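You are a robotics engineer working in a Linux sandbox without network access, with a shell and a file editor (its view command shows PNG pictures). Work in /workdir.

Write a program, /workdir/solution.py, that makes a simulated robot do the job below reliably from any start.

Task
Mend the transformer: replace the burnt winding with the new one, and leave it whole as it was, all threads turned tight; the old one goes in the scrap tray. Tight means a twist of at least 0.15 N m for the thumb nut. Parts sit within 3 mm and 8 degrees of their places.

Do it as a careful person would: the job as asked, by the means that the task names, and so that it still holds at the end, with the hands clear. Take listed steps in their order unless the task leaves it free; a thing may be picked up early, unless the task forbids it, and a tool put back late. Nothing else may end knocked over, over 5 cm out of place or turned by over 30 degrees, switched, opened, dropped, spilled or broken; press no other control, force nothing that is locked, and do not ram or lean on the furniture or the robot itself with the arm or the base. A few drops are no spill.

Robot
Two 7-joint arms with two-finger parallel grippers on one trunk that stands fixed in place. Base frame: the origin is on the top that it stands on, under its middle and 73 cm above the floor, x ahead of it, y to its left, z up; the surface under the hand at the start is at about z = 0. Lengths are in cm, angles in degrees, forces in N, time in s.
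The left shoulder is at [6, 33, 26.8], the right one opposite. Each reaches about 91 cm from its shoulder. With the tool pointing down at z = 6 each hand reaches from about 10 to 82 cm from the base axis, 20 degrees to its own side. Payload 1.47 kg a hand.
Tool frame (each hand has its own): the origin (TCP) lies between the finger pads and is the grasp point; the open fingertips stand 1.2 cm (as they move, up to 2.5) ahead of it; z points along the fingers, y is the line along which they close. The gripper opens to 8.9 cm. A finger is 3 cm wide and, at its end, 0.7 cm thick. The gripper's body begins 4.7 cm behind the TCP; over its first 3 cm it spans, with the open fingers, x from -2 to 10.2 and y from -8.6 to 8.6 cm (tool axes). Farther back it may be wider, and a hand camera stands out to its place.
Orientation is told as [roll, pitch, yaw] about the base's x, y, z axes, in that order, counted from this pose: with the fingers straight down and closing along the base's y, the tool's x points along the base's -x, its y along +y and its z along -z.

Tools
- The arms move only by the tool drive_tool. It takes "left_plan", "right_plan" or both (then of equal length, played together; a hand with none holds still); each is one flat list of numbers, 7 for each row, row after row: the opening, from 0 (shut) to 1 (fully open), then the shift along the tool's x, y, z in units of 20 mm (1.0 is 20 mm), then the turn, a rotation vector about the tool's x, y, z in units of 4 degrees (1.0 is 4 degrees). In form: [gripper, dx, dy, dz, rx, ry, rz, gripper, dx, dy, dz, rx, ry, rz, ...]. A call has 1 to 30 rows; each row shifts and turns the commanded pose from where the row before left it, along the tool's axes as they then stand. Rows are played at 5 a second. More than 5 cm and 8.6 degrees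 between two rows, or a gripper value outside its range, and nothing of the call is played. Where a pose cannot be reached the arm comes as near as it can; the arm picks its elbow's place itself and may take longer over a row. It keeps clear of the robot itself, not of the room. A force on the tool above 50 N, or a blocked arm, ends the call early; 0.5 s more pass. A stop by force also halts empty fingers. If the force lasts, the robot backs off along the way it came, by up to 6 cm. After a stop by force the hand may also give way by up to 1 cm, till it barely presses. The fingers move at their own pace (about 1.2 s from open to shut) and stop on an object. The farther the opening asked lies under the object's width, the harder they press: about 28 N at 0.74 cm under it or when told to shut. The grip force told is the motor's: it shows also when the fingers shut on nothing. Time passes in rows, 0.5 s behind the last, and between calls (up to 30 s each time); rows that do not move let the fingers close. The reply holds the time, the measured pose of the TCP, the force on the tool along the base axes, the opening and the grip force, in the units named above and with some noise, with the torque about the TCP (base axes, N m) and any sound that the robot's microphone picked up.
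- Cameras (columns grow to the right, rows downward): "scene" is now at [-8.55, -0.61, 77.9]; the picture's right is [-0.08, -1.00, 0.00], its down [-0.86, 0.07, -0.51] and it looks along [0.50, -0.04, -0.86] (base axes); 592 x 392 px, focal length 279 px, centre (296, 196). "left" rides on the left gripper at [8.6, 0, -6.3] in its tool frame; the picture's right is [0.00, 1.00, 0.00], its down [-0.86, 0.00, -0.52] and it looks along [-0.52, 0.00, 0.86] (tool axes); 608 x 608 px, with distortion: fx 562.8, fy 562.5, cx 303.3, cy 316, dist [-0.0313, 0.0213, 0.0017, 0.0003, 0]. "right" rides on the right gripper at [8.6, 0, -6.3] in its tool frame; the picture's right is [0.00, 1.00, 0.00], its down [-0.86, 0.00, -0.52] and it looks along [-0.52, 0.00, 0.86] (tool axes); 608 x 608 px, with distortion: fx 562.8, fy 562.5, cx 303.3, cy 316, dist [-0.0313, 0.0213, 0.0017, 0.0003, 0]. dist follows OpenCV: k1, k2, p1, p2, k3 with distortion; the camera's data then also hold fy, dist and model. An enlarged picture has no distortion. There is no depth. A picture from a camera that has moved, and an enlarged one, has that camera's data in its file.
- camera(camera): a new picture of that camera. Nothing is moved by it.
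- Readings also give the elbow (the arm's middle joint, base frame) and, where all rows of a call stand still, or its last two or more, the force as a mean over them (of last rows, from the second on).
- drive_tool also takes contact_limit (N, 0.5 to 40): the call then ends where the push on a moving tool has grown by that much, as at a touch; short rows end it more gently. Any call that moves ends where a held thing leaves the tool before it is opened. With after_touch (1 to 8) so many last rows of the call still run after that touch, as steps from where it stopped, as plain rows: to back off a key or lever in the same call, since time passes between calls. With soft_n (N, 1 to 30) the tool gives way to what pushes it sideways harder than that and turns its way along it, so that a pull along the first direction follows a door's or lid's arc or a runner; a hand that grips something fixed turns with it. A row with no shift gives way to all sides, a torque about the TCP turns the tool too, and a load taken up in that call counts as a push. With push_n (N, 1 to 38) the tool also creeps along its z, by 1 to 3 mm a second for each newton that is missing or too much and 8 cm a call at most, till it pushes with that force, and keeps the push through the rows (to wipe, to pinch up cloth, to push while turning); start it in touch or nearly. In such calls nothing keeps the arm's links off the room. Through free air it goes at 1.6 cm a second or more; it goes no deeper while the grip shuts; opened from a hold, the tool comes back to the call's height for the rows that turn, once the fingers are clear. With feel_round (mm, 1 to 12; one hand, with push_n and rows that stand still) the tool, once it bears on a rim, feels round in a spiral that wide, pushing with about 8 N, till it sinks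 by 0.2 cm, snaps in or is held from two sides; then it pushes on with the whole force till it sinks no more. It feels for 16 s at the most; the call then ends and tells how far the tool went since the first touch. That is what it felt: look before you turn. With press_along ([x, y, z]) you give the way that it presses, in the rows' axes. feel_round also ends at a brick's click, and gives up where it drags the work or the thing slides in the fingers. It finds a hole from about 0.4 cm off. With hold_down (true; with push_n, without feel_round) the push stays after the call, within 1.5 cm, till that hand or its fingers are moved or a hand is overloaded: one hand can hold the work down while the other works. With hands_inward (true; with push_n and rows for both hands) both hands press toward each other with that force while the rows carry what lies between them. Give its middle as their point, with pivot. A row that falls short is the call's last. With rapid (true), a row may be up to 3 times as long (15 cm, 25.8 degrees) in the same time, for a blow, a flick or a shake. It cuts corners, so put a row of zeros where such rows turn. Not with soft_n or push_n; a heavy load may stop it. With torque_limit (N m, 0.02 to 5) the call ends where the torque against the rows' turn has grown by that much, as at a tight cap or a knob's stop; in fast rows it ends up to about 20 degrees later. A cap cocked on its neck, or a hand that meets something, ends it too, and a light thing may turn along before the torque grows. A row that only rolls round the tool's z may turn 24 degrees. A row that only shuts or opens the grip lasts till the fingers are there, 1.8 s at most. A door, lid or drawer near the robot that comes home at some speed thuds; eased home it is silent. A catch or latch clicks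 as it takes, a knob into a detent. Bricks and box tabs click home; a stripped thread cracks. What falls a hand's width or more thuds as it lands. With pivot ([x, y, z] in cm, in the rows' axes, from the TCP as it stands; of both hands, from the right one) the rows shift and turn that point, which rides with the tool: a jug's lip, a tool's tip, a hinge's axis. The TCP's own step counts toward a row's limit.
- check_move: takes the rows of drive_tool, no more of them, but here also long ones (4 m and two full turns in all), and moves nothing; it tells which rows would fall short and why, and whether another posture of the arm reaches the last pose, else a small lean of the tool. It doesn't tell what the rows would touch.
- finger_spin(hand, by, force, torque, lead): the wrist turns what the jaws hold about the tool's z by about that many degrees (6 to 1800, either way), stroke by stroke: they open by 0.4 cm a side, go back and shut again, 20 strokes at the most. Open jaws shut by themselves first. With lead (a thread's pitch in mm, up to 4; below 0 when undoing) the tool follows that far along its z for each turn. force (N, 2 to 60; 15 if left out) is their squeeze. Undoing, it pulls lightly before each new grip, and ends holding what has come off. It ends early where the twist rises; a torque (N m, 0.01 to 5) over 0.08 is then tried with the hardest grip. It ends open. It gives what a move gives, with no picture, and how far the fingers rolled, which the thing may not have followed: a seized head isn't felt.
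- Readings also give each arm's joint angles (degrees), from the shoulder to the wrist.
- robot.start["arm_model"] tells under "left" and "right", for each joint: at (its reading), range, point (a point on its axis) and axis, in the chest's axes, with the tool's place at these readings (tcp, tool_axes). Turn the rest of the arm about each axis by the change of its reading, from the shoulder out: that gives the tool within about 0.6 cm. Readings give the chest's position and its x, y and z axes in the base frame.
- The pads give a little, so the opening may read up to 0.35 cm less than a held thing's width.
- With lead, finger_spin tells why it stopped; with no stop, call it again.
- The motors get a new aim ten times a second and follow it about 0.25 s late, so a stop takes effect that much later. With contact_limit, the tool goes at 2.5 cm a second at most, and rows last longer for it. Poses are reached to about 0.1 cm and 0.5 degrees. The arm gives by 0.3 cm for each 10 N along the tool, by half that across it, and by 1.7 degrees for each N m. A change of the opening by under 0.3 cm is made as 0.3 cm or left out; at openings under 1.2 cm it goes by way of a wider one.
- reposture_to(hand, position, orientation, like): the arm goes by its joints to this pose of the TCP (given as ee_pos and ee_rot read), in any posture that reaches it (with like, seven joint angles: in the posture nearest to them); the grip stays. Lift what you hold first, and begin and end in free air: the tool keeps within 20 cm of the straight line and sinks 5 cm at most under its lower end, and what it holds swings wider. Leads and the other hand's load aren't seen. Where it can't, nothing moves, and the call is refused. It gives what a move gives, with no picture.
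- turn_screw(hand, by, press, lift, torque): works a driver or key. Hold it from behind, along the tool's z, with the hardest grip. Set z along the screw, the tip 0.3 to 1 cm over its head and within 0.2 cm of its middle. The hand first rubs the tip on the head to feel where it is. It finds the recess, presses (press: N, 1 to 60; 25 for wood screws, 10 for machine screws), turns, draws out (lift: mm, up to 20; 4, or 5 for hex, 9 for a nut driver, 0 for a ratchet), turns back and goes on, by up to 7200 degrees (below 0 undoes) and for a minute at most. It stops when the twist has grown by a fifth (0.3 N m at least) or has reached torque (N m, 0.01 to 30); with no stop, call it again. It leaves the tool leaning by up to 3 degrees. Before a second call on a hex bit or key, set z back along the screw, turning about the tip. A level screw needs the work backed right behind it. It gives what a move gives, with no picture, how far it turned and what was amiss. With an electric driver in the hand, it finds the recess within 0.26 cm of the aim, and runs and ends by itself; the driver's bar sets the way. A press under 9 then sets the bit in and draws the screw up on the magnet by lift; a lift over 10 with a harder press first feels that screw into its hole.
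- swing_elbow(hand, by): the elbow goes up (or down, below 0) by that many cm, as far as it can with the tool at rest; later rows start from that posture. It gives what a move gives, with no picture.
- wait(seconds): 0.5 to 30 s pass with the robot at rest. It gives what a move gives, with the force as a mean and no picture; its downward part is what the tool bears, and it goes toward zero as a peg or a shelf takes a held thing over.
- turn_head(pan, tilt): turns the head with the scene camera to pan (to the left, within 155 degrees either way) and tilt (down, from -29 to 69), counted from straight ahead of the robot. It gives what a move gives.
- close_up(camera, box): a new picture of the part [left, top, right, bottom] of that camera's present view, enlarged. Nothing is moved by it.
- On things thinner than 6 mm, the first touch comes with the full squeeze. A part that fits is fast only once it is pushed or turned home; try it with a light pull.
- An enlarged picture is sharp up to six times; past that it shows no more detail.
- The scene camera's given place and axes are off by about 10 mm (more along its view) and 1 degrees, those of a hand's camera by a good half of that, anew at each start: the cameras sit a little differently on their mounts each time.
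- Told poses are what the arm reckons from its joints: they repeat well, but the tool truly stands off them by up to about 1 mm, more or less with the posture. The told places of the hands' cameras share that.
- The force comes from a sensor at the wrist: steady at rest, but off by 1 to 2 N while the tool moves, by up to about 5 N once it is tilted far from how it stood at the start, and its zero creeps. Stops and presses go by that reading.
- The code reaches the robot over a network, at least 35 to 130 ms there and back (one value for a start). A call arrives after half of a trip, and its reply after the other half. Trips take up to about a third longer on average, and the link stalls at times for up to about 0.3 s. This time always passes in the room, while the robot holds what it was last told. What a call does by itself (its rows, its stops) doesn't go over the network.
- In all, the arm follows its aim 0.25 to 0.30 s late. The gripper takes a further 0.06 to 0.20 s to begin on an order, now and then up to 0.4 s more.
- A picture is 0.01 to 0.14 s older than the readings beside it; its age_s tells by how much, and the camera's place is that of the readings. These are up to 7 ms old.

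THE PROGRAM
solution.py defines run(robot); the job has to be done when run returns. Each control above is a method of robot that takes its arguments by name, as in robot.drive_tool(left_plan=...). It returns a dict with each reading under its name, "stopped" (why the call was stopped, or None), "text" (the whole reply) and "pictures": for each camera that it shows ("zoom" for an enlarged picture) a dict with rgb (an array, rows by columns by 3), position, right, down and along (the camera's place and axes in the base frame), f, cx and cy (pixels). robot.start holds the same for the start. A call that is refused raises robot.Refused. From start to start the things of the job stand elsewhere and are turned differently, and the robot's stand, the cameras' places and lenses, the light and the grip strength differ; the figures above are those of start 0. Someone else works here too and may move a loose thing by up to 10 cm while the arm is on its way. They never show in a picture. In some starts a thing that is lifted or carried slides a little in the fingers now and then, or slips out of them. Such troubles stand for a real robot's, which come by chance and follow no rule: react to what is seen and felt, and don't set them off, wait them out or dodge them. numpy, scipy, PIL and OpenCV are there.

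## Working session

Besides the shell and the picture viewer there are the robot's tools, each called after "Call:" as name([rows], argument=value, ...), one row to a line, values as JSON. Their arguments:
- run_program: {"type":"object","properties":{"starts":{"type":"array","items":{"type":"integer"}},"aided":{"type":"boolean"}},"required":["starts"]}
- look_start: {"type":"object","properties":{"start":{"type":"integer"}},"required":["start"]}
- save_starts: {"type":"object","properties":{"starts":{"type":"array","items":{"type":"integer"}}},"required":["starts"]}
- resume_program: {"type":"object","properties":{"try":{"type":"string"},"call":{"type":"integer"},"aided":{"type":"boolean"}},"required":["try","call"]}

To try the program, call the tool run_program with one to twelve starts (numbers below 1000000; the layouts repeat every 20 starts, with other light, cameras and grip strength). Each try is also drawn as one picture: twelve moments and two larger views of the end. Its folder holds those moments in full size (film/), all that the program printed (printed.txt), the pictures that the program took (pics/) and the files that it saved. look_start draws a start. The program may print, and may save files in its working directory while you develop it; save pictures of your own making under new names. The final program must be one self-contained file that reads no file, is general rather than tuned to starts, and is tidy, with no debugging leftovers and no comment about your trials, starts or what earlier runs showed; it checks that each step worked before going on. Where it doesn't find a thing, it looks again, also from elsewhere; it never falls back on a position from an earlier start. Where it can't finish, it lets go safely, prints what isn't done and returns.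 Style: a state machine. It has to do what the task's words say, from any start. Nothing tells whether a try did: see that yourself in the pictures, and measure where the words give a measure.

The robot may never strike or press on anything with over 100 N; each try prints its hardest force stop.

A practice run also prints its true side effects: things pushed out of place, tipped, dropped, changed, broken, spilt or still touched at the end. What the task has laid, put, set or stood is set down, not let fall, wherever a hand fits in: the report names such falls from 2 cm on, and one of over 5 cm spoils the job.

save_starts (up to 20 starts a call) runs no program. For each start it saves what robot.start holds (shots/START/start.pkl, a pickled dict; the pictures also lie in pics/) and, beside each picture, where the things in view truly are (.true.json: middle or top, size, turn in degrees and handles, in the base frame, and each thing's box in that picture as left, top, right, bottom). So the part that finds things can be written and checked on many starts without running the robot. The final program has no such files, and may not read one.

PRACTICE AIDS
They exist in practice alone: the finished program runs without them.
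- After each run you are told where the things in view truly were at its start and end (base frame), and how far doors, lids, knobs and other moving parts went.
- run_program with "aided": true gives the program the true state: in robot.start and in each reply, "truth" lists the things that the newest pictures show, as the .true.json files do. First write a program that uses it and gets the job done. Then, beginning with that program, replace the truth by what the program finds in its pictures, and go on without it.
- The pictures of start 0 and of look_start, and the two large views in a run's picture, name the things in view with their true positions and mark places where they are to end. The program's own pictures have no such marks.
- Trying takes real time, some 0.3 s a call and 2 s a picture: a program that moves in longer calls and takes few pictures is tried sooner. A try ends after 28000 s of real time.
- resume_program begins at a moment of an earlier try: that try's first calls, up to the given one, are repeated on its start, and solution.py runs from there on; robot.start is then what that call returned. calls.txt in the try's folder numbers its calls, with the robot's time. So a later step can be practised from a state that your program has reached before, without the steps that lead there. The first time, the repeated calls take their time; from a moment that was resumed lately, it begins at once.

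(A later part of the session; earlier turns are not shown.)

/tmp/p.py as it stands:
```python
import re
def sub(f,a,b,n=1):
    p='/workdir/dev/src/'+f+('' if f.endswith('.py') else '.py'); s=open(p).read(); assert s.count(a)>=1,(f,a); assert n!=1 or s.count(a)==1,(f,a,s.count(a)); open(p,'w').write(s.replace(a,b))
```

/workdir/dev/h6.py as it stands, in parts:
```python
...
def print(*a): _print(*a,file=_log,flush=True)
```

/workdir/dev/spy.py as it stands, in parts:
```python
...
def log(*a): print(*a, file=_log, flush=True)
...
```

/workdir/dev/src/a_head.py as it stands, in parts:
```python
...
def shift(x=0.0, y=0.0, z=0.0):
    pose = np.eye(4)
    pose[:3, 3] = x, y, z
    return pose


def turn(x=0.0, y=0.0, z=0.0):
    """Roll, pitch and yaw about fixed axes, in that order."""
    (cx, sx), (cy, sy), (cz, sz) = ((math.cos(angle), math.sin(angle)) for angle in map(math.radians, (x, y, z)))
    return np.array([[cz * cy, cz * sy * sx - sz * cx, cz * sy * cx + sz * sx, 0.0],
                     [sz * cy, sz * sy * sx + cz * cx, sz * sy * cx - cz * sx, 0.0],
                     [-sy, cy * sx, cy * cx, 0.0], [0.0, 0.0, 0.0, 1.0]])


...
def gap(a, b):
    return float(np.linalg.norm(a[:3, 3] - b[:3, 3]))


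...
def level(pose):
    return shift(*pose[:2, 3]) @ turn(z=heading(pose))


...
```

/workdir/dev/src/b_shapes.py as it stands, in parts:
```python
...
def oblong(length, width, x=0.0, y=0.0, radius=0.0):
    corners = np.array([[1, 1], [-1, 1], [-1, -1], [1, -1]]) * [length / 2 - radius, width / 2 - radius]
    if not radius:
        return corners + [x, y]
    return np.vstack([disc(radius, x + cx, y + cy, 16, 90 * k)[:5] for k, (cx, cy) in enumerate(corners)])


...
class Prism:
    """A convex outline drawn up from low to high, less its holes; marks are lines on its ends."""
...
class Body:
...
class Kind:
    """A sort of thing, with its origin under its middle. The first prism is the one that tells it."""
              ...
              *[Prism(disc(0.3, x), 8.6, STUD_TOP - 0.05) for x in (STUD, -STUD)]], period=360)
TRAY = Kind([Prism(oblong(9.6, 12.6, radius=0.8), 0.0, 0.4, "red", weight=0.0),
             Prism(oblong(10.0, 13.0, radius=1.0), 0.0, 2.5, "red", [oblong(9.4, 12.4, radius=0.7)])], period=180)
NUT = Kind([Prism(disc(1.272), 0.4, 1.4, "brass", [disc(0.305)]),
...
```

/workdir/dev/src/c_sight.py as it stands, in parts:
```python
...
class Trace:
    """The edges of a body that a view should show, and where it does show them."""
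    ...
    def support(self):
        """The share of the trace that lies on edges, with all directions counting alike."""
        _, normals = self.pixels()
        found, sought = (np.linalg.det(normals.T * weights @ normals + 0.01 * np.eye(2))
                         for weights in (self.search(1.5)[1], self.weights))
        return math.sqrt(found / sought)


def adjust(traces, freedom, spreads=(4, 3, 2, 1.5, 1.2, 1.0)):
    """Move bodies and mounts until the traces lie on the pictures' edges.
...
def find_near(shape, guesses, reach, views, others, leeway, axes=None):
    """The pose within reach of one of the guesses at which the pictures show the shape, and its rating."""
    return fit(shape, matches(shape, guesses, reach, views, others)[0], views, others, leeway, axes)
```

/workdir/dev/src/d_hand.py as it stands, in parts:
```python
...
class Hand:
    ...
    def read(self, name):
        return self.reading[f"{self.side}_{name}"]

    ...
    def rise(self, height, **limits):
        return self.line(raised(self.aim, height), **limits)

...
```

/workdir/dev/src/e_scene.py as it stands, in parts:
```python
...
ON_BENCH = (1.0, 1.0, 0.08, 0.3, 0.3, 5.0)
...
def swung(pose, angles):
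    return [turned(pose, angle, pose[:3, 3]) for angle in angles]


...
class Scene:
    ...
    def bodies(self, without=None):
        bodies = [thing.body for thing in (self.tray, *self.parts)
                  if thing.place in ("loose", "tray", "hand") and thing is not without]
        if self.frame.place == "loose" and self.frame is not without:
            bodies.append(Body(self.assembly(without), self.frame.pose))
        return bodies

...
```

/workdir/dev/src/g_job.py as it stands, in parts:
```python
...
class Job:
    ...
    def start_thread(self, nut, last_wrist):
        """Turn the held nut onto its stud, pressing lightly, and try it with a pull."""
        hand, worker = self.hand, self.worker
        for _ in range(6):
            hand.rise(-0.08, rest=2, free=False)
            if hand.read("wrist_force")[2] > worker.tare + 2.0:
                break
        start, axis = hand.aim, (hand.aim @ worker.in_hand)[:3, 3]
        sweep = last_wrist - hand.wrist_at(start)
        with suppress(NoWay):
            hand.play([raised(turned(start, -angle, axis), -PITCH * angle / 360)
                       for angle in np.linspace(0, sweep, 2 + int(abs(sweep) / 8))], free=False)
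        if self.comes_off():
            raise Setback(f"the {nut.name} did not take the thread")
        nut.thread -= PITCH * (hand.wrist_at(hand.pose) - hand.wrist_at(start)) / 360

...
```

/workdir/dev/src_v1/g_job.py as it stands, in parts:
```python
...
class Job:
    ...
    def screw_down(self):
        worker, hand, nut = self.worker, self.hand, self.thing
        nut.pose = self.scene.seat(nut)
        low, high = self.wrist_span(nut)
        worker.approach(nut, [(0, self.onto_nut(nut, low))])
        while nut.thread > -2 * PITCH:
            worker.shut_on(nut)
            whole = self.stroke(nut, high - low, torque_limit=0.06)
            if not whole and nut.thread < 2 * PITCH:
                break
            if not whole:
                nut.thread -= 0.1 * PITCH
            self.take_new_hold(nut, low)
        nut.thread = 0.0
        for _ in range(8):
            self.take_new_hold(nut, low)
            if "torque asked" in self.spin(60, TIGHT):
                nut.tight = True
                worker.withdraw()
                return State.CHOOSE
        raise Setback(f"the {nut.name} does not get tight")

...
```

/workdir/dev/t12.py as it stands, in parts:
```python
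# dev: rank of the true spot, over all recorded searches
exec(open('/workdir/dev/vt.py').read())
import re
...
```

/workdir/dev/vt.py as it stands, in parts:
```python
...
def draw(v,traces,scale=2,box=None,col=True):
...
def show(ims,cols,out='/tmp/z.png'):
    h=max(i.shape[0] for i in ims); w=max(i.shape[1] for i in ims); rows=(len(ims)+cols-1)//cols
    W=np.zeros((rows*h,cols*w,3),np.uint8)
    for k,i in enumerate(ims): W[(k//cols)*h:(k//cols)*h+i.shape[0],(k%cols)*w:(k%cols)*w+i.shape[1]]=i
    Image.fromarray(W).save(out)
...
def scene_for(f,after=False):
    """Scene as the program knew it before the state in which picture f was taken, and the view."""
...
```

Call:
run_program(starts=[141,142,145,146,149,150,167,159], aided=true)

```text
start 141: the program ran to its end; ended at 983 s after 600 calls; force stops 0; side effects: none; picture: runs/045_start141/film.png
truly, at the start (base frame, cm): copper coil middle [30.8, 5.2, 5.1], turned -90.0 degrees; new winding middle [26.9, 16.8, 1.7], turned 74.0 degrees; red insulating collar middle [30.8, 0.8, 6.3], turned -90.0 degrees; upper ferrite core middle [30.8, 3.0, 6.8], turned -90.0 degrees; clamp bar middle [30.8, 3.0, 9.1], turned -90.0 degrees; thumb nut middle [30.8, 9.0, 10.3], turned -90.0 degrees; thumb nut middle [30.8, -3.0, 10.3], turned -90.0 degrees; burnt winding middle [30.8, 0.8, 5.1], turned -90.0 degrees; scrap top [29.0, -17.7, 0.4], turned 170.0 degrees; leaflet middle [55.4, -5.5, 13.3], turned -89.0 degrees; transformer frame middle [30.8, 3.0, 5.3], turned -90.0 degrees; scrap tray middle [29.0, -17.7, 1.3], turned 170.0 degrees
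truly, at the end (base frame, cm): copper coil middle [30.7, 5.2, 5.1], turned -90.0 degrees; new winding middle [30.8, 0.8, 5.1], turned 64.0 degrees; red insulating collar middle [30.8, 0.8, 6.3], turned -81.0 degrees; upper ferrite core middle [30.8, 3.0, 6.8], turned -89.0 degrees; clamp bar middle [30.8, 3.0, 9.1], turned -90.0 degrees; thumb nut middle [30.7, 9.0, 10.3], turned -69.0 degrees; thumb nut middle [30.8, -3.0, 10.3], turned -76.0 degrees; burnt winding middle [29.0, -17.7, 2.1], turned -160.0 degrees; scrap top [29.0, -17.7, 0.4], turned 170.0 degrees; transformer frame middle [30.8, 3.0, 5.3], turned -90.0 degrees; leaflet middle [55.4, -5.5, 13.3], turned -89.0 degrees; scrap tray middle [29.0, -17.7, 1.3], turned 170.0 degrees

start 142: the program ran to its end; ended at 981 s after 604 calls; force stops 0; side effects: none; picture: runs/045_start142/film.png
truly, at the start (base frame, cm): copper coil middle [30.8, 20.2, 5.1], turned -90.0 degrees; new winding middle [36.3, 2.3, 1.7], turned 156.0 degrees; red insulating collar middle [30.8, 15.8, 6.3], turned -90.0 degrees; upper ferrite core middle [30.8, 18.0, 6.8], turned -90.0 degrees; clamp bar middle [30.8, 18.0, 9.1], turned -90.0 degrees; thumb nut middle [30.8, 24.0, 10.3], turned -90.0 degrees; thumb nut middle [30.8, 12.0, 10.3], turned -90.0 degrees; burnt winding middle [30.8, 15.8, 5.1], turned -90.0 degrees; leaflet middle [55.0, 27.5, 13.3], turned -84.0 degrees; transformer frame middle [30.8, 18.0, 5.3], turned -90.0 degrees; scrap tray middle [19.5, -13.0, 1.3], turned -78.0 degrees
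truly, at the end (base frame, cm): copper coil middle [31.0, 20.1, 5.1], turned -91.0 degrees; new winding middle [30.9, 15.7, 5.1], turned 147.0 degrees; red insulating collar middle [31.0, 15.8, 6.3], turned -20.0 degrees; upper ferrite core middle [31.0, 18.0, 6.8], turned -91.0 degrees; clamp bar middle [31.0, 18.0, 9.1], turned -91.0 degrees; thumb nut middle [31.1, 23.9, 10.3], turned -158.0 degrees; thumb nut middle [30.8, 11.9, 10.3], turned -99.0 degrees; transformer frame middle [30.9, 17.9, 5.3], turned -91.0 degrees; leaflet middle [55.0, 27.5, 13.3], turned -84.0 degrees

start 145: the program ran to its end; ended at 1037 s after 705 calls; force stops 0; side effects: none; picture: runs/045_start145/film.png
truly, at the start (base frame, cm): copper coil middle [30.8, 10.2, 5.1], turned -90.0 degrees; new winding middle [19.2, 11.0, 1.7], turned -75.0 degrees; red insulating collar middle [30.8, 5.8, 6.3], turned -90.0 degrees; upper ferrite core middle [30.8, 8.0, 6.8], turned -90.0 degrees; clamp bar middle [30.8, 8.0, 9.1], turned -90.0 degrees; thumb nut middle [30.8, 14.0, 10.3], turned -90.0 degrees; thumb nut middle [30.8, 2.0, 10.3], turned -90.0 degrees; burnt winding middle [30.8, 5.8, 5.1], turned -90.0 degrees; scrap top [23.4, -13.1, 0.4], turned 94.0 degrees; leaflet middle [54.4, 21.1, 13.3], turned -108.0 degrees; transformer frame middle [30.8, 8.0, 5.3], turned -90.0 degrees; scrap tray middle [23.4, -13.1, 1.3], turned 94.0 degrees; white top cap middle [30.8, -40.0, 0.9], turned 90.0 degrees
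truly, at the end (base frame, cm): copper coil middle [30.8, 10.1, 5.1], turned -90.0 degrees; new winding middle [30.7, 5.7, 5.1], turned -173.0 degrees; red insulating collar middle [30.7, 5.7, 6.3], turned -84.0 degrees; upper ferrite core middle [30.7, 8.0, 6.8], turned -91.0 degrees; clamp bar middle [30.8, 8.0, 9.1], turned -90.0 degrees; thumb nut middle [30.8, 13.9, 10.3], turned -154.0 degrees; thumb nut middle [30.7, 1.9, 10.3], turned 62.0 degrees; burnt winding middle [23.5, -13.1, 2.1], turned -56.0 degrees; scrap top [23.4, -13.1, 0.4], turned 94.0 degrees; transformer frame middle [30.7, 7.9, 5.3], turned -91.0 degrees; leaflet middle [54.4, 21.1, 13.3], turned -108.0 degrees; scrap tray middle [23.4, -13.1, 1.3], turned 94.0 degrees

start 146: the program ran to its end; ended at 1199 s after 727 calls; force stops 0; side effects: none; picture: runs/045_start146/film.png
truly, at the start (base frame, cm): copper coil middle [25.8, 15.2, 5.1], turned -90.0 degrees; new winding middle [19.4, -5.6, 1.7], turned 9.0 degrees; red insulating collar middle [25.8, 10.8, 6.3], turned -90.0 degrees; upper ferrite core middle [25.8, 13.0, 6.8], turned -90.0 degrees; clamp bar middle [25.8, 13.0, 9.1], turned -90.0 degrees; thumb nut middle [25.8, 19.0, 10.3], turned -90.0 degrees; thumb nut middle [25.8, 7.0, 10.3], turned -90.0 degrees; burnt winding middle [25.8, 10.8, 5.1], turned -90.0 degrees; scrap top [23.2, -16.6, 0.4], turned -79.0 degrees; leaflet middle [49.4, 12.3, 13.3], turned -78.0 degrees; scrap tray middle [23.2, -16.6, 1.3], turned -79.0 degrees; transformer frame middle [25.8, 13.0, 5.3], turned -90.0 degrees; white top cap middle [25.8, -35.0, 0.9], turned 90.0 degrees; green valve middle [31.6, -42.0, 5.4], turned -45.0 degrees
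truly, at the end (base frame, cm): copper coil middle [25.3, 14.4, 5.1], turned -92.0 degrees; new winding middle [25.2, 10.1, 5.1], turned -14.0 degrees; red insulating collar middle [25.2, 10.0, 6.3], turned -86.0 degrees; upper ferrite core middle [25.3, 12.3, 6.8], turned -91.0 degrees; clamp bar middle [25.3, 12.3, 9.1], turned -92.0 degrees; thumb nut middle [25.5, 18.2, 10.3], turned -109.0 degrees; thumb nut middle [25.0, 6.2, 10.3], turned -68.0 degrees; burnt winding middle [23.1, -16.5, 2.1], turned 132.0 degrees; scrap top [23.2, -16.6, 0.4], turned -79.0 degrees; transformer frame middle [25.2, 12.2, 5.3], turned -92.0 degrees; leaflet middle [49.4, 12.3, 13.3], turned -78.0 degrees; scrap tray middle [23.2, -16.6, 1.3], turned -79.0 degrees
set_down: the scrap tray is not where it was
insert: the first thumb nut did not take the thread
recover: the first thumb nut is caught
pick: the first thumb nut is caught

start 149: the program ran to its end; ended at 997 s after 637 calls; force stops 0; side effects: none; picture: runs/045_start149/film.png
truly, at the start (base frame, cm): copper coil middle [30.8, 0.2, 5.1], turned -90.0 degrees; new winding middle [29.9, -20.3, 1.7], turned 72.0 degrees; red insulating collar middle [30.8, -4.2, 6.3], turned -90.0 degrees; upper ferrite core middle [30.8, -2.0, 6.8], turned -90.0 degrees; clamp bar middle [30.8, -2.0, 9.1], turned -90.0 degrees; thumb nut middle [30.8, 4.0, 10.3], turned -90.0 degrees; thumb nut middle [30.8, -8.0, 10.3], turned -90.0 degrees; burnt winding middle [30.8, -4.2, 5.1], turned -90.0 degrees; scrap top [33.1, -31.6, 0.4], turned -86.0 degrees; leaflet middle [55.6, -6.9, 13.3], turned -102.0 degrees; transformer frame middle [30.8, -2.0, 5.3], turned -90.0 degrees; scrap tray middle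 [33.1, -31.6, 1.3], turned -86.0 degrees; white top cap middle [30.8, -50.0, 0.9], turned 90.0 degrees
truly, at the end (base frame, cm): copper coil middle [30.8, 0.2, 5.1], turned -90.0 degrees; new winding middle [30.9, -4.2, 5.1], turned -161.0 degrees; red insulating collar middle [30.9, -4.3, 6.3], turned -105.0 degrees; upper ferrite core middle [30.9, -2.0, 6.8], turned -89.0 degrees; clamp bar middle [30.9, -1.9, 9.1], turned -90.0 degrees; thumb nut middle [30.8, 4.0, 10.3], turned -179.0 degrees; thumb nut middle [30.8, -8.0, 10.3], turned -76.0 degrees; burnt winding middle [33.1, -31.6, 2.1], turned 124.0 degrees; scrap top [33.1, -31.6, 0.4], turned -86.0 degrees; transformer frame middle [30.8, -2.0, 5.3], turned -90.0 degrees; leaflet middle [55.6, -6.9, 13.3], turned -102.0 degrees; scrap tray middle [33.1, -31.6, 1.3], turned -86.0 degrees
set_down: the scrap tray is not where it was

start 150: the program ran to its end; ended at 988 s after 615 calls; force stops 0; side effects: none; picture: runs/045_start150/film.png
truly, at the start (base frame, cm): copper coil middle [25.8, 5.2, 5.1], turned -90.0 degrees; new winding middle [10.6, -11.9, 1.7], turned 85.0 degrees; red insulating collar middle [25.8, 0.8, 6.3], turned -90.0 degrees; upper ferrite core middle [25.8, 3.0, 6.8], turned -90.0 degrees; clamp bar middle [25.8, 3.0, 9.1], turned -90.0 degrees; thumb nut middle [25.8, 9.0, 10.3], turned -90.0 degrees; thumb nut middle [25.8, -3.0, 10.3], turned -90.0 degrees; burnt winding middle [25.8, 0.8, 5.1], turned -90.0 degrees; scrap top [28.3, -16.6, 0.4], turned -102.0 degrees; leaflet middle [52.3, 1.5, 13.3], turned -79.0 degrees; transformer frame middle [25.8, 3.0, 5.3], turned -90.0 degrees; scrap tray middle [28.3, -16.6, 1.3], turned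 -102.0 degrees
truly, at the end (base frame, cm): copper coil middle [25.8, 5.2, 5.1], turned -90.0 degrees; new winding middle [25.9, 0.8, 5.1], turned 65.0 degrees; red insulating collar middle [25.9, 0.7, 6.3], turned -91.0 degrees; upper ferrite core middle [25.9, 3.0, 6.8], turned -89.0 degrees; clamp bar middle [25.9, 3.0, 9.1], turned -90.0 degrees; thumb nut middle [25.8, 9.0, 10.3], turned -98.0 degrees; thumb nut middle [25.8, -3.0, 10.3], turned -11.0 degrees; burnt winding middle [28.2, -16.8, 2.1], turned -72.0 degrees; scrap top [28.3, -16.6, 0.4], turned -102.0 degrees; transformer frame middle [25.8, 3.0, 5.3], turned -90.0 degrees; leaflet middle [52.3, 1.5, 13.3], turned -79.0 degrees; scrap tray middle [28.3, -16.6, 1.3], turned -102.0 degrees

start 167: the program ran to its end; ended at 1082 s after 679 calls; force stops 0; side effects: none; picture: runs/045_start167/film.png
truly, at the start (base frame, cm): copper coil middle [15.8, -4.8, 5.1], turned -90.0 degrees; new winding middle [-0.7, -15.0, 1.7], turned 103.0 degrees; red insulating collar middle [15.8, -9.2, 6.3], turned -90.0 degrees; upper ferrite core middle [15.8, -7.0, 6.8], turned -90.0 degrees; clamp bar middle [15.8, -7.0, 9.1], turned -90.0 degrees; thumb nut middle [15.8, -1.0, 10.3], turned -90.0 degrees; thumb nut middle [15.8, -13.0, 10.3], turned -90.0 degrees; scrap top [24.0, -38.7, 0.4], turned -90.0 degrees; leaflet middle [40.0, 5.5, 13.3], turned -80.0 degrees; scrap tray middle [24.0, -38.7, 1.3], turned -90.0 degrees; transformer frame middle [15.8, -7.0, 5.3], turned -90.0 degrees
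truly, at the end (base frame, cm): copper coil middle [15.8, -4.9, 5.1], turned -90.0 degrees; new winding middle [15.7, -9.3, 5.1], turned 23.0 degrees; red insulating collar middle [15.8, -9.3, 6.3], turned -100.0 degrees; upper ferrite core middle [15.8, -7.1, 6.8], turned -90.0 degrees; clamp bar middle [15.8, -7.0, 9.1], turned -90.0 degrees; thumb nut middle [15.8, -1.1, 10.3], turned 10.0 degrees; thumb nut middle [15.8, -13.1, 10.3], turned -81.0 degrees; burnt winding middle [26.9, -38.6, 2.1], turned -164.0 degrees; scrap top [24.0, -38.7, 0.4], turned -90.0 degrees; transformer frame middle [15.8, -7.1, 5.3], turned -90.0 degrees; leaflet middle [40.0, 5.5, 13.3], turned -80.0 degrees
unscrew: no room to turn the second thumb nut

start 159: the program ran to its end; ended at 1034 s after 649 calls; force stops 0; side effects: none; picture: runs/045_start159/film.png
truly, at the start (base frame, cm): copper coil middle [20.8, 5.2, 5.1], turned -90.0 degrees; new winding middle [25.3, -15.1, 1.7], turned -50.0 degrees; red insulating collar middle [20.8, 0.8, 6.3], turned -90.0 degrees; upper ferrite core middle [20.8, 3.0, 6.8], turned -90.0 degrees; clamp bar middle [20.8, 3.0, 9.1], turned -90.0 degrees; thumb nut middle [20.8, 9.0, 10.3], turned -90.0 degrees; thumb nut middle [20.8, -3.0, 10.3], turned -90.0 degrees; burnt winding middle [20.8, 0.8, 5.1], turned -90.0 degrees; scrap top [5.8, -16.4, 0.4], turned 47.0 degrees; leaflet middle [44.7, -1.3, 13.3], turned -87.0 degrees; transformer frame middle [20.8, 3.0, 5.3], turned -90.0 degrees; green valve middle [26.6, -52.0, 5.4], turned -45.0 degrees; black valve middle [29.8, -58.0, 6.3], turned -105.0 degrees
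truly, at the end (base frame, cm): copper coil middle [20.7, 5.1, 5.1], turned -91.0 degrees; new winding middle [20.7, 0.8, 5.1], turned -59.0 degrees; red insulating collar middle [20.7, 0.7, 6.3], turned -89.0 degrees; upper ferrite core middle [20.7, 3.0, 6.8], turned -90.0 degrees; clamp bar middle [20.7, 3.0, 9.1], turned -91.0 degrees; thumb nut middle [20.8, 8.9, 10.3], turned -21.0 degrees; thumb nut middle [20.6, -3.1, 10.3], turned -83.0 degrees; burnt winding middle [6.2, -15.7, 2.1], turned -101.0 degrees; scrap top [5.8, -16.4, 0.4], turned 47.0 degrees; transformer frame middle [20.7, 2.9, 5.3], turned -91.0 degrees; leaflet middle [44.7, -1.3, 13.3], turned -87.0 degrees; scrap tray middle [5.8, -16.4, 1.3], turned 47.0 degrees
pick: the clamp bar is not where it was
pick: the second thumb nut slipped out
```

```bash
cd /workdir; for s in 141 142 145 146 149 150 167 159; do echo "= $s"; awk '/^== set_down burnt/{f=1} /^== pick new/{if(f)exit} f' runs/045_start$s/log.txt | grep '# confirm.*tray\|# touch\|^!!' | cut -c1-150; done; awk '/^== insert first/{f=1} /^== screw_down first/{if(f)exit} f' runs/045_start146/log.txt | grep -v check_move | sed -E 's/ J=\[[^]]*\]//; s/ M=\[[^]]*\]//' | cut -c1-200 | head -64
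```

```text
= 141
   # confirm True [0.58] scrap tray mid=[28.96,-17.60,1.23] yaw=169.9 lean=0.7 TRUE [29.0, -17.7, 1.3] yaw=170.0 tilt=0 err=[-0.04,0.10,-0.07]
   # touch burnt winding above 0.02
= 142
   # confirm True [0.55] scrap tray mid=[19.42,-13.08,1.31] yaw=102.0 lean=0.8 TRUE [19.5, -13.0, 1.3] yaw=-78.0 tilt=0 err=[-0.08,-0.08,0.01]
   # touch burnt winding above 0.00
= 145
   # confirm True [0.57] scrap tray mid=[23.31,-13.10,1.24] yaw=93.8 lean=0.5 TRUE [23.4, -13.1, 1.3] yaw=94.0 tilt=0 err=[-0.09,0.00,-0.06]
   # touch burnt winding above -0.07
= 146
   # confirm False [0.53] scrap tray mid=[23.12,-16.49,1.33] yaw=101.4 lean=0.5 TRUE [23.2, -16.6, 1.3] yaw=-79.0 tilt=0 err=[-0.08,0.11,0.03]
!! setback the scrap tray is not where it was
   # confirm True [0.62] scrap tray mid=[22.99,-16.44,1.27] yaw=101.3 lean=1.5 TRUE [23.2, -16.6, 1.3] yaw=-79.0 tilt=0 err=[-0.21,0.16,-0.03]
   # touch burnt winding above -0.07
= 149
   # confirm False [0.53] scrap tray mid=[33.12,-31.68,1.28] yaw=94.2 lean=0.6 TRUE [33.1, -31.6, 1.3] yaw=-86.0 tilt=0 err=[0.02,-0.08,-0.02]
!! setback the scrap tray is not where it was
   # confirm True [0.56] scrap tray mid=[33.12,-31.64,1.27] yaw=94.2 lean=0.3 TRUE [33.1, -31.6, 1.3] yaw=-86.0 tilt=0 err=[0.02,-0.04,-0.03]
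   # touch burnt winding above -0.02
= 150
   # confirm True [0.56] scrap tray mid=[28.21,-16.62,1.35] yaw=78.2 lean=0.9 TRUE [28.3, -16.6, 1.3] yaw=-102.0 tilt=0 err=[-0.09,-0.02,0.05]
   # touch burnt winding above -0.00
= 167
   # confirm True [0.73] scrap tray mid=[24.01,-38.77,1.28] yaw=90.5 lean=0.4 TRUE [24.0, -38.7, 1.3] yaw=-90.0 tilt=0 err=[0.01,-0.07,-0.02]
   # touch burnt winding above 0.00
= 159
   # confirm True [0.58] scrap tray mid=[5.69,-16.39,1.27] yaw=46.8 lean=0.1 TRUE [5.8, -16.4, 1.3] yaw=47.0 tilt=0 err=[-0.11,0.01,-0.03]
   # touch burnt winding above -0.03
== insert first thumb nut call=398 real=382
   # span (-135, 135)
   # best 0.1s [25.77,7.21,13.00] [15.38,0.29,-0.15] w 2.55 play 1.3 cost 2 wrist -132 room 1.63
419 D {right: 22} t=632.1 p=[25.74,7.2,14.81] r=[0.1,0.2,15.1] F=[-0.3,0.4,-0.4] w=2.6 g=28.1 
420 camera v051_insert
   # confirm True [0.79] transformer mid=[25.66,13.09,5.37] yaw=-89.8 lean=0.5 TRUE [25.8, 13.0, 5.3] yaw=-90.0 tilt=0 err=[-0.14,0.09,0.07]
   # grip True [0.92, 0.54] in_hand [-0.13,0.06,2.86] tilt [0.37,0.03] first thumb nut mid=[25.84,7.29,12.65] yaw=105.1 lean=0.2 TRUE [25.9, 7.2, 12.6] yaw=-41.0 tilt=0 err=[-0.06,0.09,0.05]
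421 D {right: 2} t=633.6 p=[25.66,7.07,14.92] r=[-0.2,0.5,15.1] F=[0.0,0.4,-0.3] w=2.6 g=28.1 
422 D {right: 8, contact_limit: 5} t=635.6 p=[25.68,7.03,13.32] r=[0.1,0.9,15.6] F=[-0.7,0.3,0.2] w=2.6 g=28.3 stopped in row 7 (right hand): the force on the tool changed by as much as was asked; the
   # touch first thumb nut above 0.14
423 D {right: 2, push_n: 8, feel_round: 4} t=653.0 p=[25.57,6.78,12.74] r=[0.6,-0.7,11.2] F=[-2.1,-0.8,16.4] w=2.52 g=27.9 the right tool went since the first touch: [-0.09, -0.18, -0.29]
424 D {right: 3} t=654.2 p=[25.57,6.78,12.7] r=[0.6,-0.7,11.3] F=[-2.6,-1.3,17.8] w=2.52 g=27.8 
425 D {right: 30} t=660.9 p=[25.81,6.76,12.45] r=[-1.4,1.4,144.3] F=[1.9,-0.7,12.7] w=2.52 g=27.9 
426 D {right: 5} t=662.5 p=[25.74,6.73,12.43] r=[-1.2,0.4,105.1] F=[-0.5,-1.4,11.9] w=2.52 g=28.3 
427 D {right: 3} t=663.7 p=[25.74,6.73,12.43] r=[-1.2,0.4,105.1] F=[0.0,-0.2,9.6] w=2.52 g=28.2 
428 D {right: 3} t=664.9 p=[25.74,6.73,12.43] r=[-1.2,0.4,105.0] F=[1.2,2.1,5.3] w=2.52 g=28.2 
429 D {right: 3} t=666.1 p=[25.74,6.73,12.43] r=[-1.2,0.4,105.0] F=[3.5,2.9,1.5] w=2.52 g=28.0 
430 D {right: 3} t=667.4 p=[25.74,6.73,12.43] r=[-1.2,0.4,104.9] F=[4.6,5.0,-2.8] w=2.52 g=27.7 
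!! setback the first thumb nut did not take the thread
== recover first thumb nut call=430 real=417
431 D {right: 2} t=668.4 p=[25.57,6.57,12.44] r=[-1.0,0.5,105.0] F=[3.2,6.8,-8.0] w=2.52 g=27.9 
432 D {right: 7, contact_limit: 7} t=669.5 p=[25.28,6.16,12.42] r=[-0.5,1.1,105.0] F=[-3.4,-5.9,2.8] w=2.48 g=27.2 stopped in row 3 (right hand): the force on the tool changed by as much as was asked;
433 D {right: 1, contact_limit: 6} t=670.4 p=[25.28,6.16,12.42] r=[-0.4,1.1,105.1] F=[-5.7,-6.5,2.7] w=2.48 g=27.8 
434 D {right: 1} t=672.0 p=[25.27,6.16,12.41] r=[-0.4,1.1,105.1] F=[-0.2,0.7,-0.2] w=3.8 g=0.1 
!! setback the first thumb nut is caught
== recover first thumb nut call=434 real=420
435 D {right: 2} t=673.1 p=[25.5,6.47,13.86] r=[-0.9,0.8,105.1] F=[-0.2,0.7,-0.2] w=3.8 g=0.0 
== search first thumb nut call=435 real=421
437 D {right: 12} t=677.0 p=[26.35,3.3,34.13] r=[-0.3,7.6,118.2] F=[-0.2,0.7,-0.1] w=8.88 g=0.1 
438 camera v052_search
440 D {right: 19} t=681.6 p=[27.78,6.95,34.27] r=[0.0,8.2,-161.6] F=[-0.3,0.6,-0.1] w=8.88 g=0.1 
441 camera v053_search
443 D {right: 21} t=686.6 p=[24.0,8.81,34.35] r=[-0.2,7.7,-71.3] F=[-0.3,0.6,-0.4] w=8.88 g=0.1 
444 camera v054_search
446 D {right: 19} t=691.3 p=[22.07,5.55,34.42] r=[-0.3,8.0,8.9] F=[-0.1,0.6,-0.2] w=8.88 g=0.1 
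447 camera v055_search
   # confirm True [0.77] transformer mid=[25.29,12.41,5.29] yaw=-90.8 lean=0.3 TRUE [25.4, 12.3, 5.3] yaw=-91.0 tilt=0 err=[-0.11,0.11,-0.01]
   # candidates first thumb nut 0.5s [0.89, 0.89, 0.63] ['first thumb nut mid=[25.20,6.39,10.83] yaw=104.7 lean=0.1 TRUE [25.3, 6.3, 10.8] yaw=60.0 tilt=0 err=[-0.10,0.09,0.03]']
== pick first thumb nut call=447 real=430
448 D {right: 1} t=694.1 p=[22.08,5.54,36.99] r=[-0.3,7.9,8.8] F=[-0.1,0.8,0.0] w=8.88 g=0.1 
449 D {right: 3} t=695.3 p=[17.47,-5.39,36.89] r=[0.0,7.7,8.9] F=[0.1,1.0,-0.1] w=8.88 g=0.1 
450 reposture_to {hand: right, position: [26.0, -16.0, 36.0], orientation: [0.0, 12.000000000000004, -90.0], like: [40.36453657309736, 0.0, 0.0, 95.0, 0.0, 90.0, -49.635463426902675]} t=697.4 p=[25.98
   # best 1.2s [25.20,6.39,12.91] [-105.28,-0.00,-0.05] w 2.55 play 1.3 cost 19 wrist -11 room 1.62
452 D {right: 14} t=702.9 p=[25.14,6.4,14.92] r=[0.0,-0.3,-105.0] F=[-0.2,0.6,0.0] w=3.84 g=0.0 
453 camera v056_pick
   # confirm True [0.94] first thumb nut mid=[25.24,6.43,10.90] yaw=106.5 lean=0.1 TRUE [25.3, 6.3, 10.8] yaw=60.0 tilt=0 err=[-0.06,0.13,0.10]
454 D {right: 2} t=704.1 p=[25.27,6.44,14.96] r=[0.0,-0.2,-105.5] F=[-0.1,0.8,-0.1] w=3.88 g=0.0 
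455 D {right: 4, contact_limit: 6} t=705.6 p=[25.28,6.4,12.97] r=[0.0,-0.2,-105.4] F=[-0.2,0.8,0.1] w=3.84 g=0.1 
456 D {right: 1} t=707.0 p=[25.31,6.39,12.98] r=[0.0,0.0,-105.4] F=[1.3,-0.2,0.1] w=2.52 g=27.6 
457 D {right: 10, contact_limit: 7} t=708.0 p=[25.12,6.36,12.99] r=[-0.1,-0.2,-105.3] F=[-1.9,-1.5,1.0] w=2.52 g=27.8 stopped in row 2 (right hand): the force on the tool changed by as much as was ask
458 D {right: 1, contact_limit: 6} t=708.8 p=[25.12,6.36,12.99] r=[-0.1,-0.2,-105.3] F=[-1.8,-1.4,0.8] w=2.52 g=28.3 
459 D {right: 1} t=710.0 p=[25.28,6.44,12.99] r=[0.1,0.3,-105.3] F=[-0.2,0.7,-0.1] w=3.84 g=0.0 
!! setback the first thumb nut is caught
== recover first thumb nut call=459 real=439
460 D {right: 2} t=711.1 p=[25.25,6.44,14.44] r=[0.1,0.3,-105.3] F=[-0.4,0.8,0.0] w=3.84 g=0.1 
```

```bash
cd /workdir && cat dev/vt.py | head -50; for s in 146 149 142; do awk '/^== set_down burnt/{f=1} /^== pick new/{if(f)exit} f' runs/045_start$s/log.txt | grep -m2 'camera\|^=='; done
```

```text
# dev: vision test helpers
import sys,glob,pickle,os,time
exec(''.join(open(f).read() for f in sorted(glob.glob('/workdir/dev/src/[abce]*.py'))))
from PIL import Image,ImageDraw
def load(f,mount):
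    d=pickle.load(open(f,'rb')); v=View(d['pic'],d['pose'],d['width'],mount); v.d=d; v.name=f; pic=d['pic']; v.u8=cv2.undistort(np.asarray(pic['rgb']),v.lens,np.asarray(pic.get('dist',[0.0]*5))); return v
def truth(v,name,k=0):
    c=[t for t in v.d['truth'] if t['name']==name]
    if len(c)>k:
        t=c[k]; return shift(*t['centre'])@turn(z=t['yaw'])@shift(z=-t['size'][2]/2)
SEATS={'burnt winding':(2.2,0,3.4),'collar':(2.2,0,5.9),'core':(0,0,5.0),'bar':(0,0,8.6),'nut':(6,0,9.6),'nut2':(-6,0,9.6),'new winding':(2.2,0,3.4)}
KINDS={'burnt winding':BURNT_WINDING,'collar':COLLAR,'core':CORE,'bar':BAR,'nut':NUT,'nut2':NUT,'new winding':NEW_WINDING}
def whole(names=('burnt winding','collar','core','bar','nut','nut2')):
    return FRAME.shape+[p.moved(np.array(SEATS[n]),0.5) for n in names for p in KINDS[n].shape]
def draw(v,traces,scale=2,box=None,col=True):
    im=cv2.resize(((v.u8/255)**0.8*255).astype(np.uint8),None,fx=scale,fy=scale,interpolation=cv2.INTER_CUBIC)
    for t in traces:
        if not len(t): continue
        px,_=t.pixels(); off,m=t.search(1.5)
        for p,mm in zip(px,m/t.weights):
            cv2.circle(im,tuple(np.round(((p+0.5)*scale-0.5)*16).astype(int).tolist()),20,(0,255,0) if mm>0.4 else (255,0,255),-1,cv2.LINE_AA,4)
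    if box is not None: im=im[int(box[1]*scale):int(box[3]*scale),int(box[0]*scale):int(box[2]*scale)]
    return im
def show(ims,cols,out='/tmp/z.png'):
    h=max(i.shape[0] for i in ims); w=max(i.shape[1] for i in ims); rows=(len(ims)+cols-1)//cols
    W=np.zeros((rows*h,cols*w,3),np.uint8)
    for k,i in enumerate(ims): W[(k//cols)*h:(k//cols)*h+i.shape[0],(k%cols)*w:(k%cols)*w+i.shape[1]]=i
    Image.fromarray(W).save(out)
np.set_printoptions(precision=2,suppress=True,linewidth=160)
def scene_for(f,after=False):
    """Scene as the program knew it before the state in which picture f was taken, and the view."""
    d=pickle.load(open(f,'rb')); ss=sorted(glob.glob(os.path.dirname(f)+'/s*.pkl'))
    s=[x for x in ss if int(os.path.basename(x)[1:5])<d['call']][-1]; st=pickle.load(open(s,'rb'))
    S=Scene(); S.mount.pose,S.mount.bench=st['mount']; S.heights=st['heights'].astype(float); S.st=st; S.calibrated=st['things'][0][1]!='lost'
    v=load(f,S.mount)
    for t,(n,place,pose,thread,tight) in zip((S.frame,S.tray,*S.parts),st['things']):
        t.place,t.pose,t.thread,t.tight=place.replace('bench','loose'),pose,thread,tight
        if place=='hand': t.pose=v.tool@st['in_hand']
        if place=='frame' and S.frame.pose is not None: t.pose=S.seat(t)
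    return S,v
def render(v,b,others):
    px=v.project(b.corners()); lo,hi=np.maximum(px.min(0),0),np.minimum(px.max(0),607)
    if (hi<=lo).any(): return None
    g=np.mgrid[lo[0]:hi[0]:30j,lo[1]:hi[1]:30j].reshape(2,-1).T
    back=inv(b.pose); eye=carry(back,v.camera[:3,3]); rays=v.rays(g)@back[:3,:3].T
    a=np.array([p.hit(eye,rays,-0.15) for p in b.shape]); o=np.array([p.hit(eye,rays,0.1) for p in b.shape])
    k=a.argmin(0); ok=np.isfinite(a.min(0))&(o.argmin(0)==k)
    pts=carry(b.pose,eye+rays[ok]*a.min(0)[ok,None]); s=v.shows(pts,others,0.15)
    return g[ok][s],k[ok][s]
== set_down burnt winding call=299 real=294
302 camera v029_set_down
== set_down burnt winding call=273 real=287
276 camera v029_set_down
== set_down burnt winding call=273 real=286
276 camera v029_set_down
```

```bash
cd /workdir && cat > /tmp/t.py <<'E'
exec(open('/workdir/dev/vt.py').read())
ims=[]
for s in (146,149,142,150,141,145,159):
    L=open(f'/workdir/runs/045_start{s}/log.txt').read(); L=L[L.index('== set_down burnt'):]
    name=L[L.index('camera v')+7:].split()[0]
    S,v=scene_for(f'/workdir/runs/045_start{s}/{name}.pkl')
    oth=S.bodies(S.tray)
    p,m=find_near(TRAY.shape,swung(S.tray.pose,(0,-5,5)),0.8,[v],oth,ON_BENCH)
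    wrong=[find_near(TRAY.shape,swung(shift(*(d*turn(z=a)[:2,0]))@S.tray.pose,(0,-5,5)),0.8,[v],oth,ON_BENCH) for d in (2,4,7) for a in range(0,360,45)]
    wrong=[(round(m,2),round(gap(q,p),1)) for q,m in wrong if gap(q,p)>1]
    print(s,round(m,2),sorted(wrong)[::-1][:5])
    if len(ims)<2: ims.append(draw(v,[Trace(Body(TRAY.shape,p),v,oth)],1))
show(ims,2)
E
python3 /tmp/t.py
```

```text
146 0.53 [(0.46, 1.1), (0.42, 7.8), (0.4, 4.0), (0.3, 1.3), (0.3, 1.2)]
149 0.54 [(0.54, 3.8), (0.5, 7.8), (0.48, 1.2), (0.45, 1.2), (0.37, 1.3)]
142 0.55 [(0.47, 1.2), (0.46, 4.0), (0.39, 1.2), (0.38, 1.6), (0.34, 1.5)]
150 0.63 [(0.45, 1.3), (0.29, 3.7), (0.29, 1.6), (0.29, 1.3), (0.22, 1.3)]
141 0.57 [(0.35, 1.2), (0.34, 1.3), (0.33, 3.1), (0.33, 1.6), (0.31, 3.2)]
145 0.55 [(0.48, 1.2), (0.43, 7.7), (0.4, 4.1), (0.37, 1.6), (0.35, 1.3)]
159 0.57 [(0.5, 1.7), (0.42, 1.5), (0.39, 2.7), (0.35, 3.8), (0.34, 6.4)]
```

View /tmp/z.png

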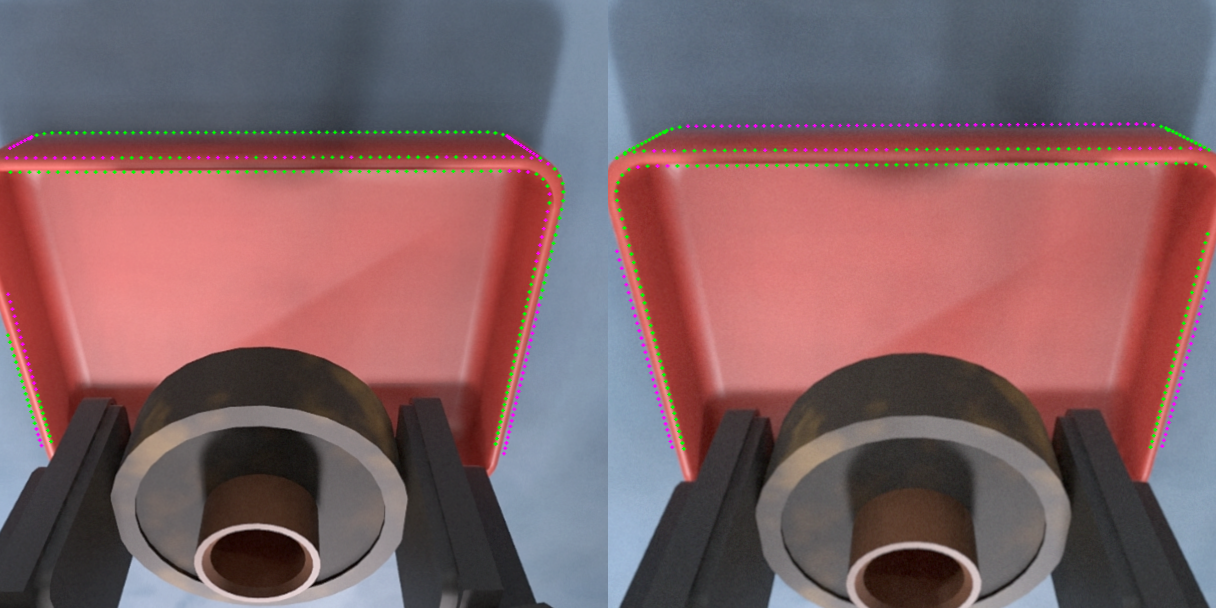

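```bash
cd /workdir && cat > /tmp/t.py <<'E'
exec(open('/workdir/dev/vt.py').read())
data=[]
for r in ['045_start%d'%s for s in (146,149,142,150,141,145,159,167)]+['041_start%d'%s for s in (135,137,136,123)]:
    L=open(f'/workdir/runs/{r}/log.txt').read(); L=L[L.index('== set_down burnt'):]
    name=L[L.index('camera v')+7:].split()[0]
    S,v=scene_for(f'/workdir/runs/{r}/{name}.pkl'); oth=S.bodies(S.tray)
    p,m=find_near(TRAY.shape,swung(S.tray.pose,(0,-5,5)),0.8,[v],oth,ON_BENCH)
    data.append((v,oth,level(p)))
def shape(P):
    o,ro,i,ri,h,b,rb,lo=P
    return [Prism(oblong(10-b,13-b,radius=rb),0.0,0.4,"red",weight=0.0),Prism(oblong(10-o,13-o,radius=ro),lo,h,"red",[oblong(10-i,13-i,radius=ri)])]
def score(P):
    out=[]
    for v,oth,p in data:
        b=Body(shape(P),p); adjust([Trace(b,v,oth)],[(b,(1,1,.05,.1,.1,3),shift(*p[:3,3]))],(3,2,1.5,1)); out.append(Trace(b,v,oth).support())
    return np.array(out)
P=np.array([0,1.0,0.6,0.7,2.5,0.4,0.8,0.0]); best=score(P); print(best)
for step in (0.15,0.08,0.04):
    for k in (0,1,2,3,4,7):
        for sg in (1,-1):
            while True:
                Q=P.copy(); Q[k]+=sg*step
                if Q[2]-Q[0]<0.2 or Q[7]<0 or Q[3]<0.1: break
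                s=score(Q)
                if s.mean()>best.mean()+0.001: P,best=Q,s
                else: break
    print(step,P,best,flush=True)
E
timeout 550 python3 /tmp/t.py
```

```text
[0.51 0.53 0.56 0.64 0.5  0.57 0.58 0.72 0.79 0.7  0.61 0.85]
0.15 [0.15 0.85 0.6  0.7  2.5  0.4  0.8  0.3 ] [0.54 0.91 0.88 0.9  0.61 0.89 0.71 0.82 0.94 0.85 0.81 0.83]
0.08 [0.15 0.77 0.6  0.7  2.5  0.4  0.8  0.3 ] [0.61 0.9  0.87 0.89 0.7  0.87 0.71 0.81 0.92 0.85 0.8  0.81]
0.04 [0.15 0.77 0.56 0.82 2.5  0.4  0.8  0.3 ] [0.6  0.89 0.9  0.89 0.84 0.89 0.7  0.82 0.91 0.84 0.81 0.8 ]
```

```bash
cd /workdir && python3 - <<'E'
exec(open('/tmp/p.py').read())
sub('b_shapes.py','''TRAY = Kind([Prism(oblong(9.6, 12.6, radius=0.8), 0.0, 0.4, "red", weight=0.0),
             Prism(oblong(10.0, 13.0, radius=1.0), 0.0, 2.5, "red", [oblong(9.4, 12.4, radius=0.7)])], period=180)''',
'''TRAY = Kind([Prism(oblong(9.6, 12.6, radius=0.8), 0.0, 0.4, "red", weight=0.0),
             Prism(oblong(9.85, 12.85, radius=0.85), 0.3, 2.5, "red", [oblong(9.4, 12.4, radius=0.7)])], period=180)''')
sub('g_job.py','''        for _ in range(6):
            hand.rise(-0.08, rest=2, free=False)
            if hand.read("wrist_force")[2] > worker.tare + 2.0:
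                break
''','''        for _ in range(8):
            excess = hand.read("wrist_force")[2] - worker.tare - 3.5
            if abs(excess) < 1.5:
                break
            hand.rise(min(0.03 * excess, 0.3), rest=2, free=False)
''')
E
cat > /tmp/t2.py <<'E'
exec(open('/workdir/dev/vt.py').read())
for r in ['045_start%d'%s for s in (146,149,142,150,141,145,159,167)]:
    L=open(f'/workdir/runs/{r}/log.txt').read(); out=[]
    for key in ('== set_down burnt','== inspect'):
        K=L[L.index(key):]; name=K[K.index('camera v')+7:].split()[0]
        S,v=scene_for(f'/workdir/runs/{r}/{name}.pkl'); oth=S.bodies(S.tray)
        p,m=find_near(TRAY.shape,swung(level(S.tray.pose),(0,-5,5)),0.8,[v],oth,ON_BENCH); out.append(round(m,2))
        if key[3]=='s':
            wrong=[find_near(TRAY.shape,swung(shift(*(d*turn(z=a)[:2,0]))@level(S.tray.pose),(0,-5,5)),0.8,[v],oth,ON_BENCH) for d in (2,4,7) for a in range(0,360,45)]
            wrong=[(round(m,2),round(gap(q,p),1)) for q,m in wrong if gap(q,p)>1]
    print(r,out,sorted(wrong)[::-1][:4])
E
python3 /tmp/t2.py; grep -h '# candidates scrap' runs/045*/log.txt | cut -c1-90
```

```text
045_start146 [0.92, 0.85] [(0.54, 3.8), (0.44, 1.3), (0.38, 7.8), (0.32, 1.3)]
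045_start149 [0.91, 0.84] [(0.68, 3.7), (0.59, 1.2), (0.56, 1.2), (0.41, 7.6)]
045_start142 [0.89, 0.8] [(0.62, 3.9), (0.42, 1.2), (0.39, 1.3), (0.38, 1.4)]
045_start150 [0.9, 0.85] [(0.53, 1.2), (0.34, 1.2), (0.33, 3.8), (0.27, 1.4)]
045_start141 [0.89, 0.82] [(0.36, 3.2), (0.34, 1.3), (0.34, 1.2), (0.31, 1.6)]
045_start145 [0.89, 0.86] [(0.6, 1.2), (0.53, 4.1), (0.42, 7.5), (0.38, 1.5)]
045_start159 [0.78, 0.85] [(0.5, 1.5), (0.42, 1.0), (0.41, 1.6), (0.41, 1.4)]
045_start167 [0.83, 0.89] [(0.48, 1.2), (0.4, 2.4), (0.38, 3.5), (0.37, 1.2)]
   # candidates scrap tray 0.9s [0.74, 0.46] ['scrap tray mid=[29.03,-17.59,1.27] yaw=170.
   # candidates scrap tray 1.2s [0.74, 0.49] ['scrap tray mid=[29.00,-17.54,1.25] yaw=170.
   # candidates scrap tray 1.0s [0.78, 0.78] ['scrap tray mid=[19.45,-13.10,1.31] yaw=101.
   # candidates scrap tray 1.5s [0.75, 0.54] ['scrap tray mid=[19.45,-13.09,1.31] yaw=101.
   # candidates scrap tray 1.0s [0.8, 0.67] ['scrap tray mid=[23.35,-13.13,1.28] yaw=93.9 
   # candidates scrap tray 1.3s [0.82, 0.78] ['scrap tray mid=[23.32,-13.10,1.34] yaw=93.8
   # candidates scrap tray 1.0s [0.76, 0.57] ['scrap tray mid=[23.05,-16.52,1.32] yaw=101.
   # candidates scrap tray 1.3s [0.79, 0.56] ['scrap tray mid=[23.12,-16.49,1.33] yaw=101.
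   # candidates scrap tray 1.3s [0.86, 0.53] ['scrap tray mid=[23.04,-16.50,1.40] yaw=101.
   # candidates scrap tray 1.5s [0.74, 0.72, 0.62, 0.6] ['scrap tray mid=[33.16,-31.69,1.2
   # candidates scrap tray 1.3s [0.85, 0.85] ['scrap tray mid=[33.12,-31.68,1.28] yaw=94.2
   # candidates scrap tray 1.3s [0.85, 0.85] ['scrap tray mid=[33.12,-31.67,1.30] yaw=94.1
   # candidates scrap tray 0.9s [0.75, 0.66] ['scrap tray mid=[28.21,-16.59,1.31] yaw=78.0
   # candidates scrap tray 1.1s [0.81, 0.61] ['scrap tray mid=[28.24,-16.59,1.34] yaw=77.9
   # candidates scrap tray 5.0s [0.7, 0.68, 0.68, 0.68, 0.68, 0.68] ['scrap tray mid=[5.72
   # candidates scrap tray 1.3s [0.83, 0.51] ['scrap tray mid=[5.68,-16.47,1.35] yaw=46.5 
   # candidates scrap tray 3.4s [0.69, 0.69, 0.69, 0.69, 0.66, 0.48] ['scrap tray mid=[24.
   # candidates scrap tray 1.4s [0.83, 0.51] ['scrap tray mid=[24.00,-38.67,1.32] yaw=90.5
```

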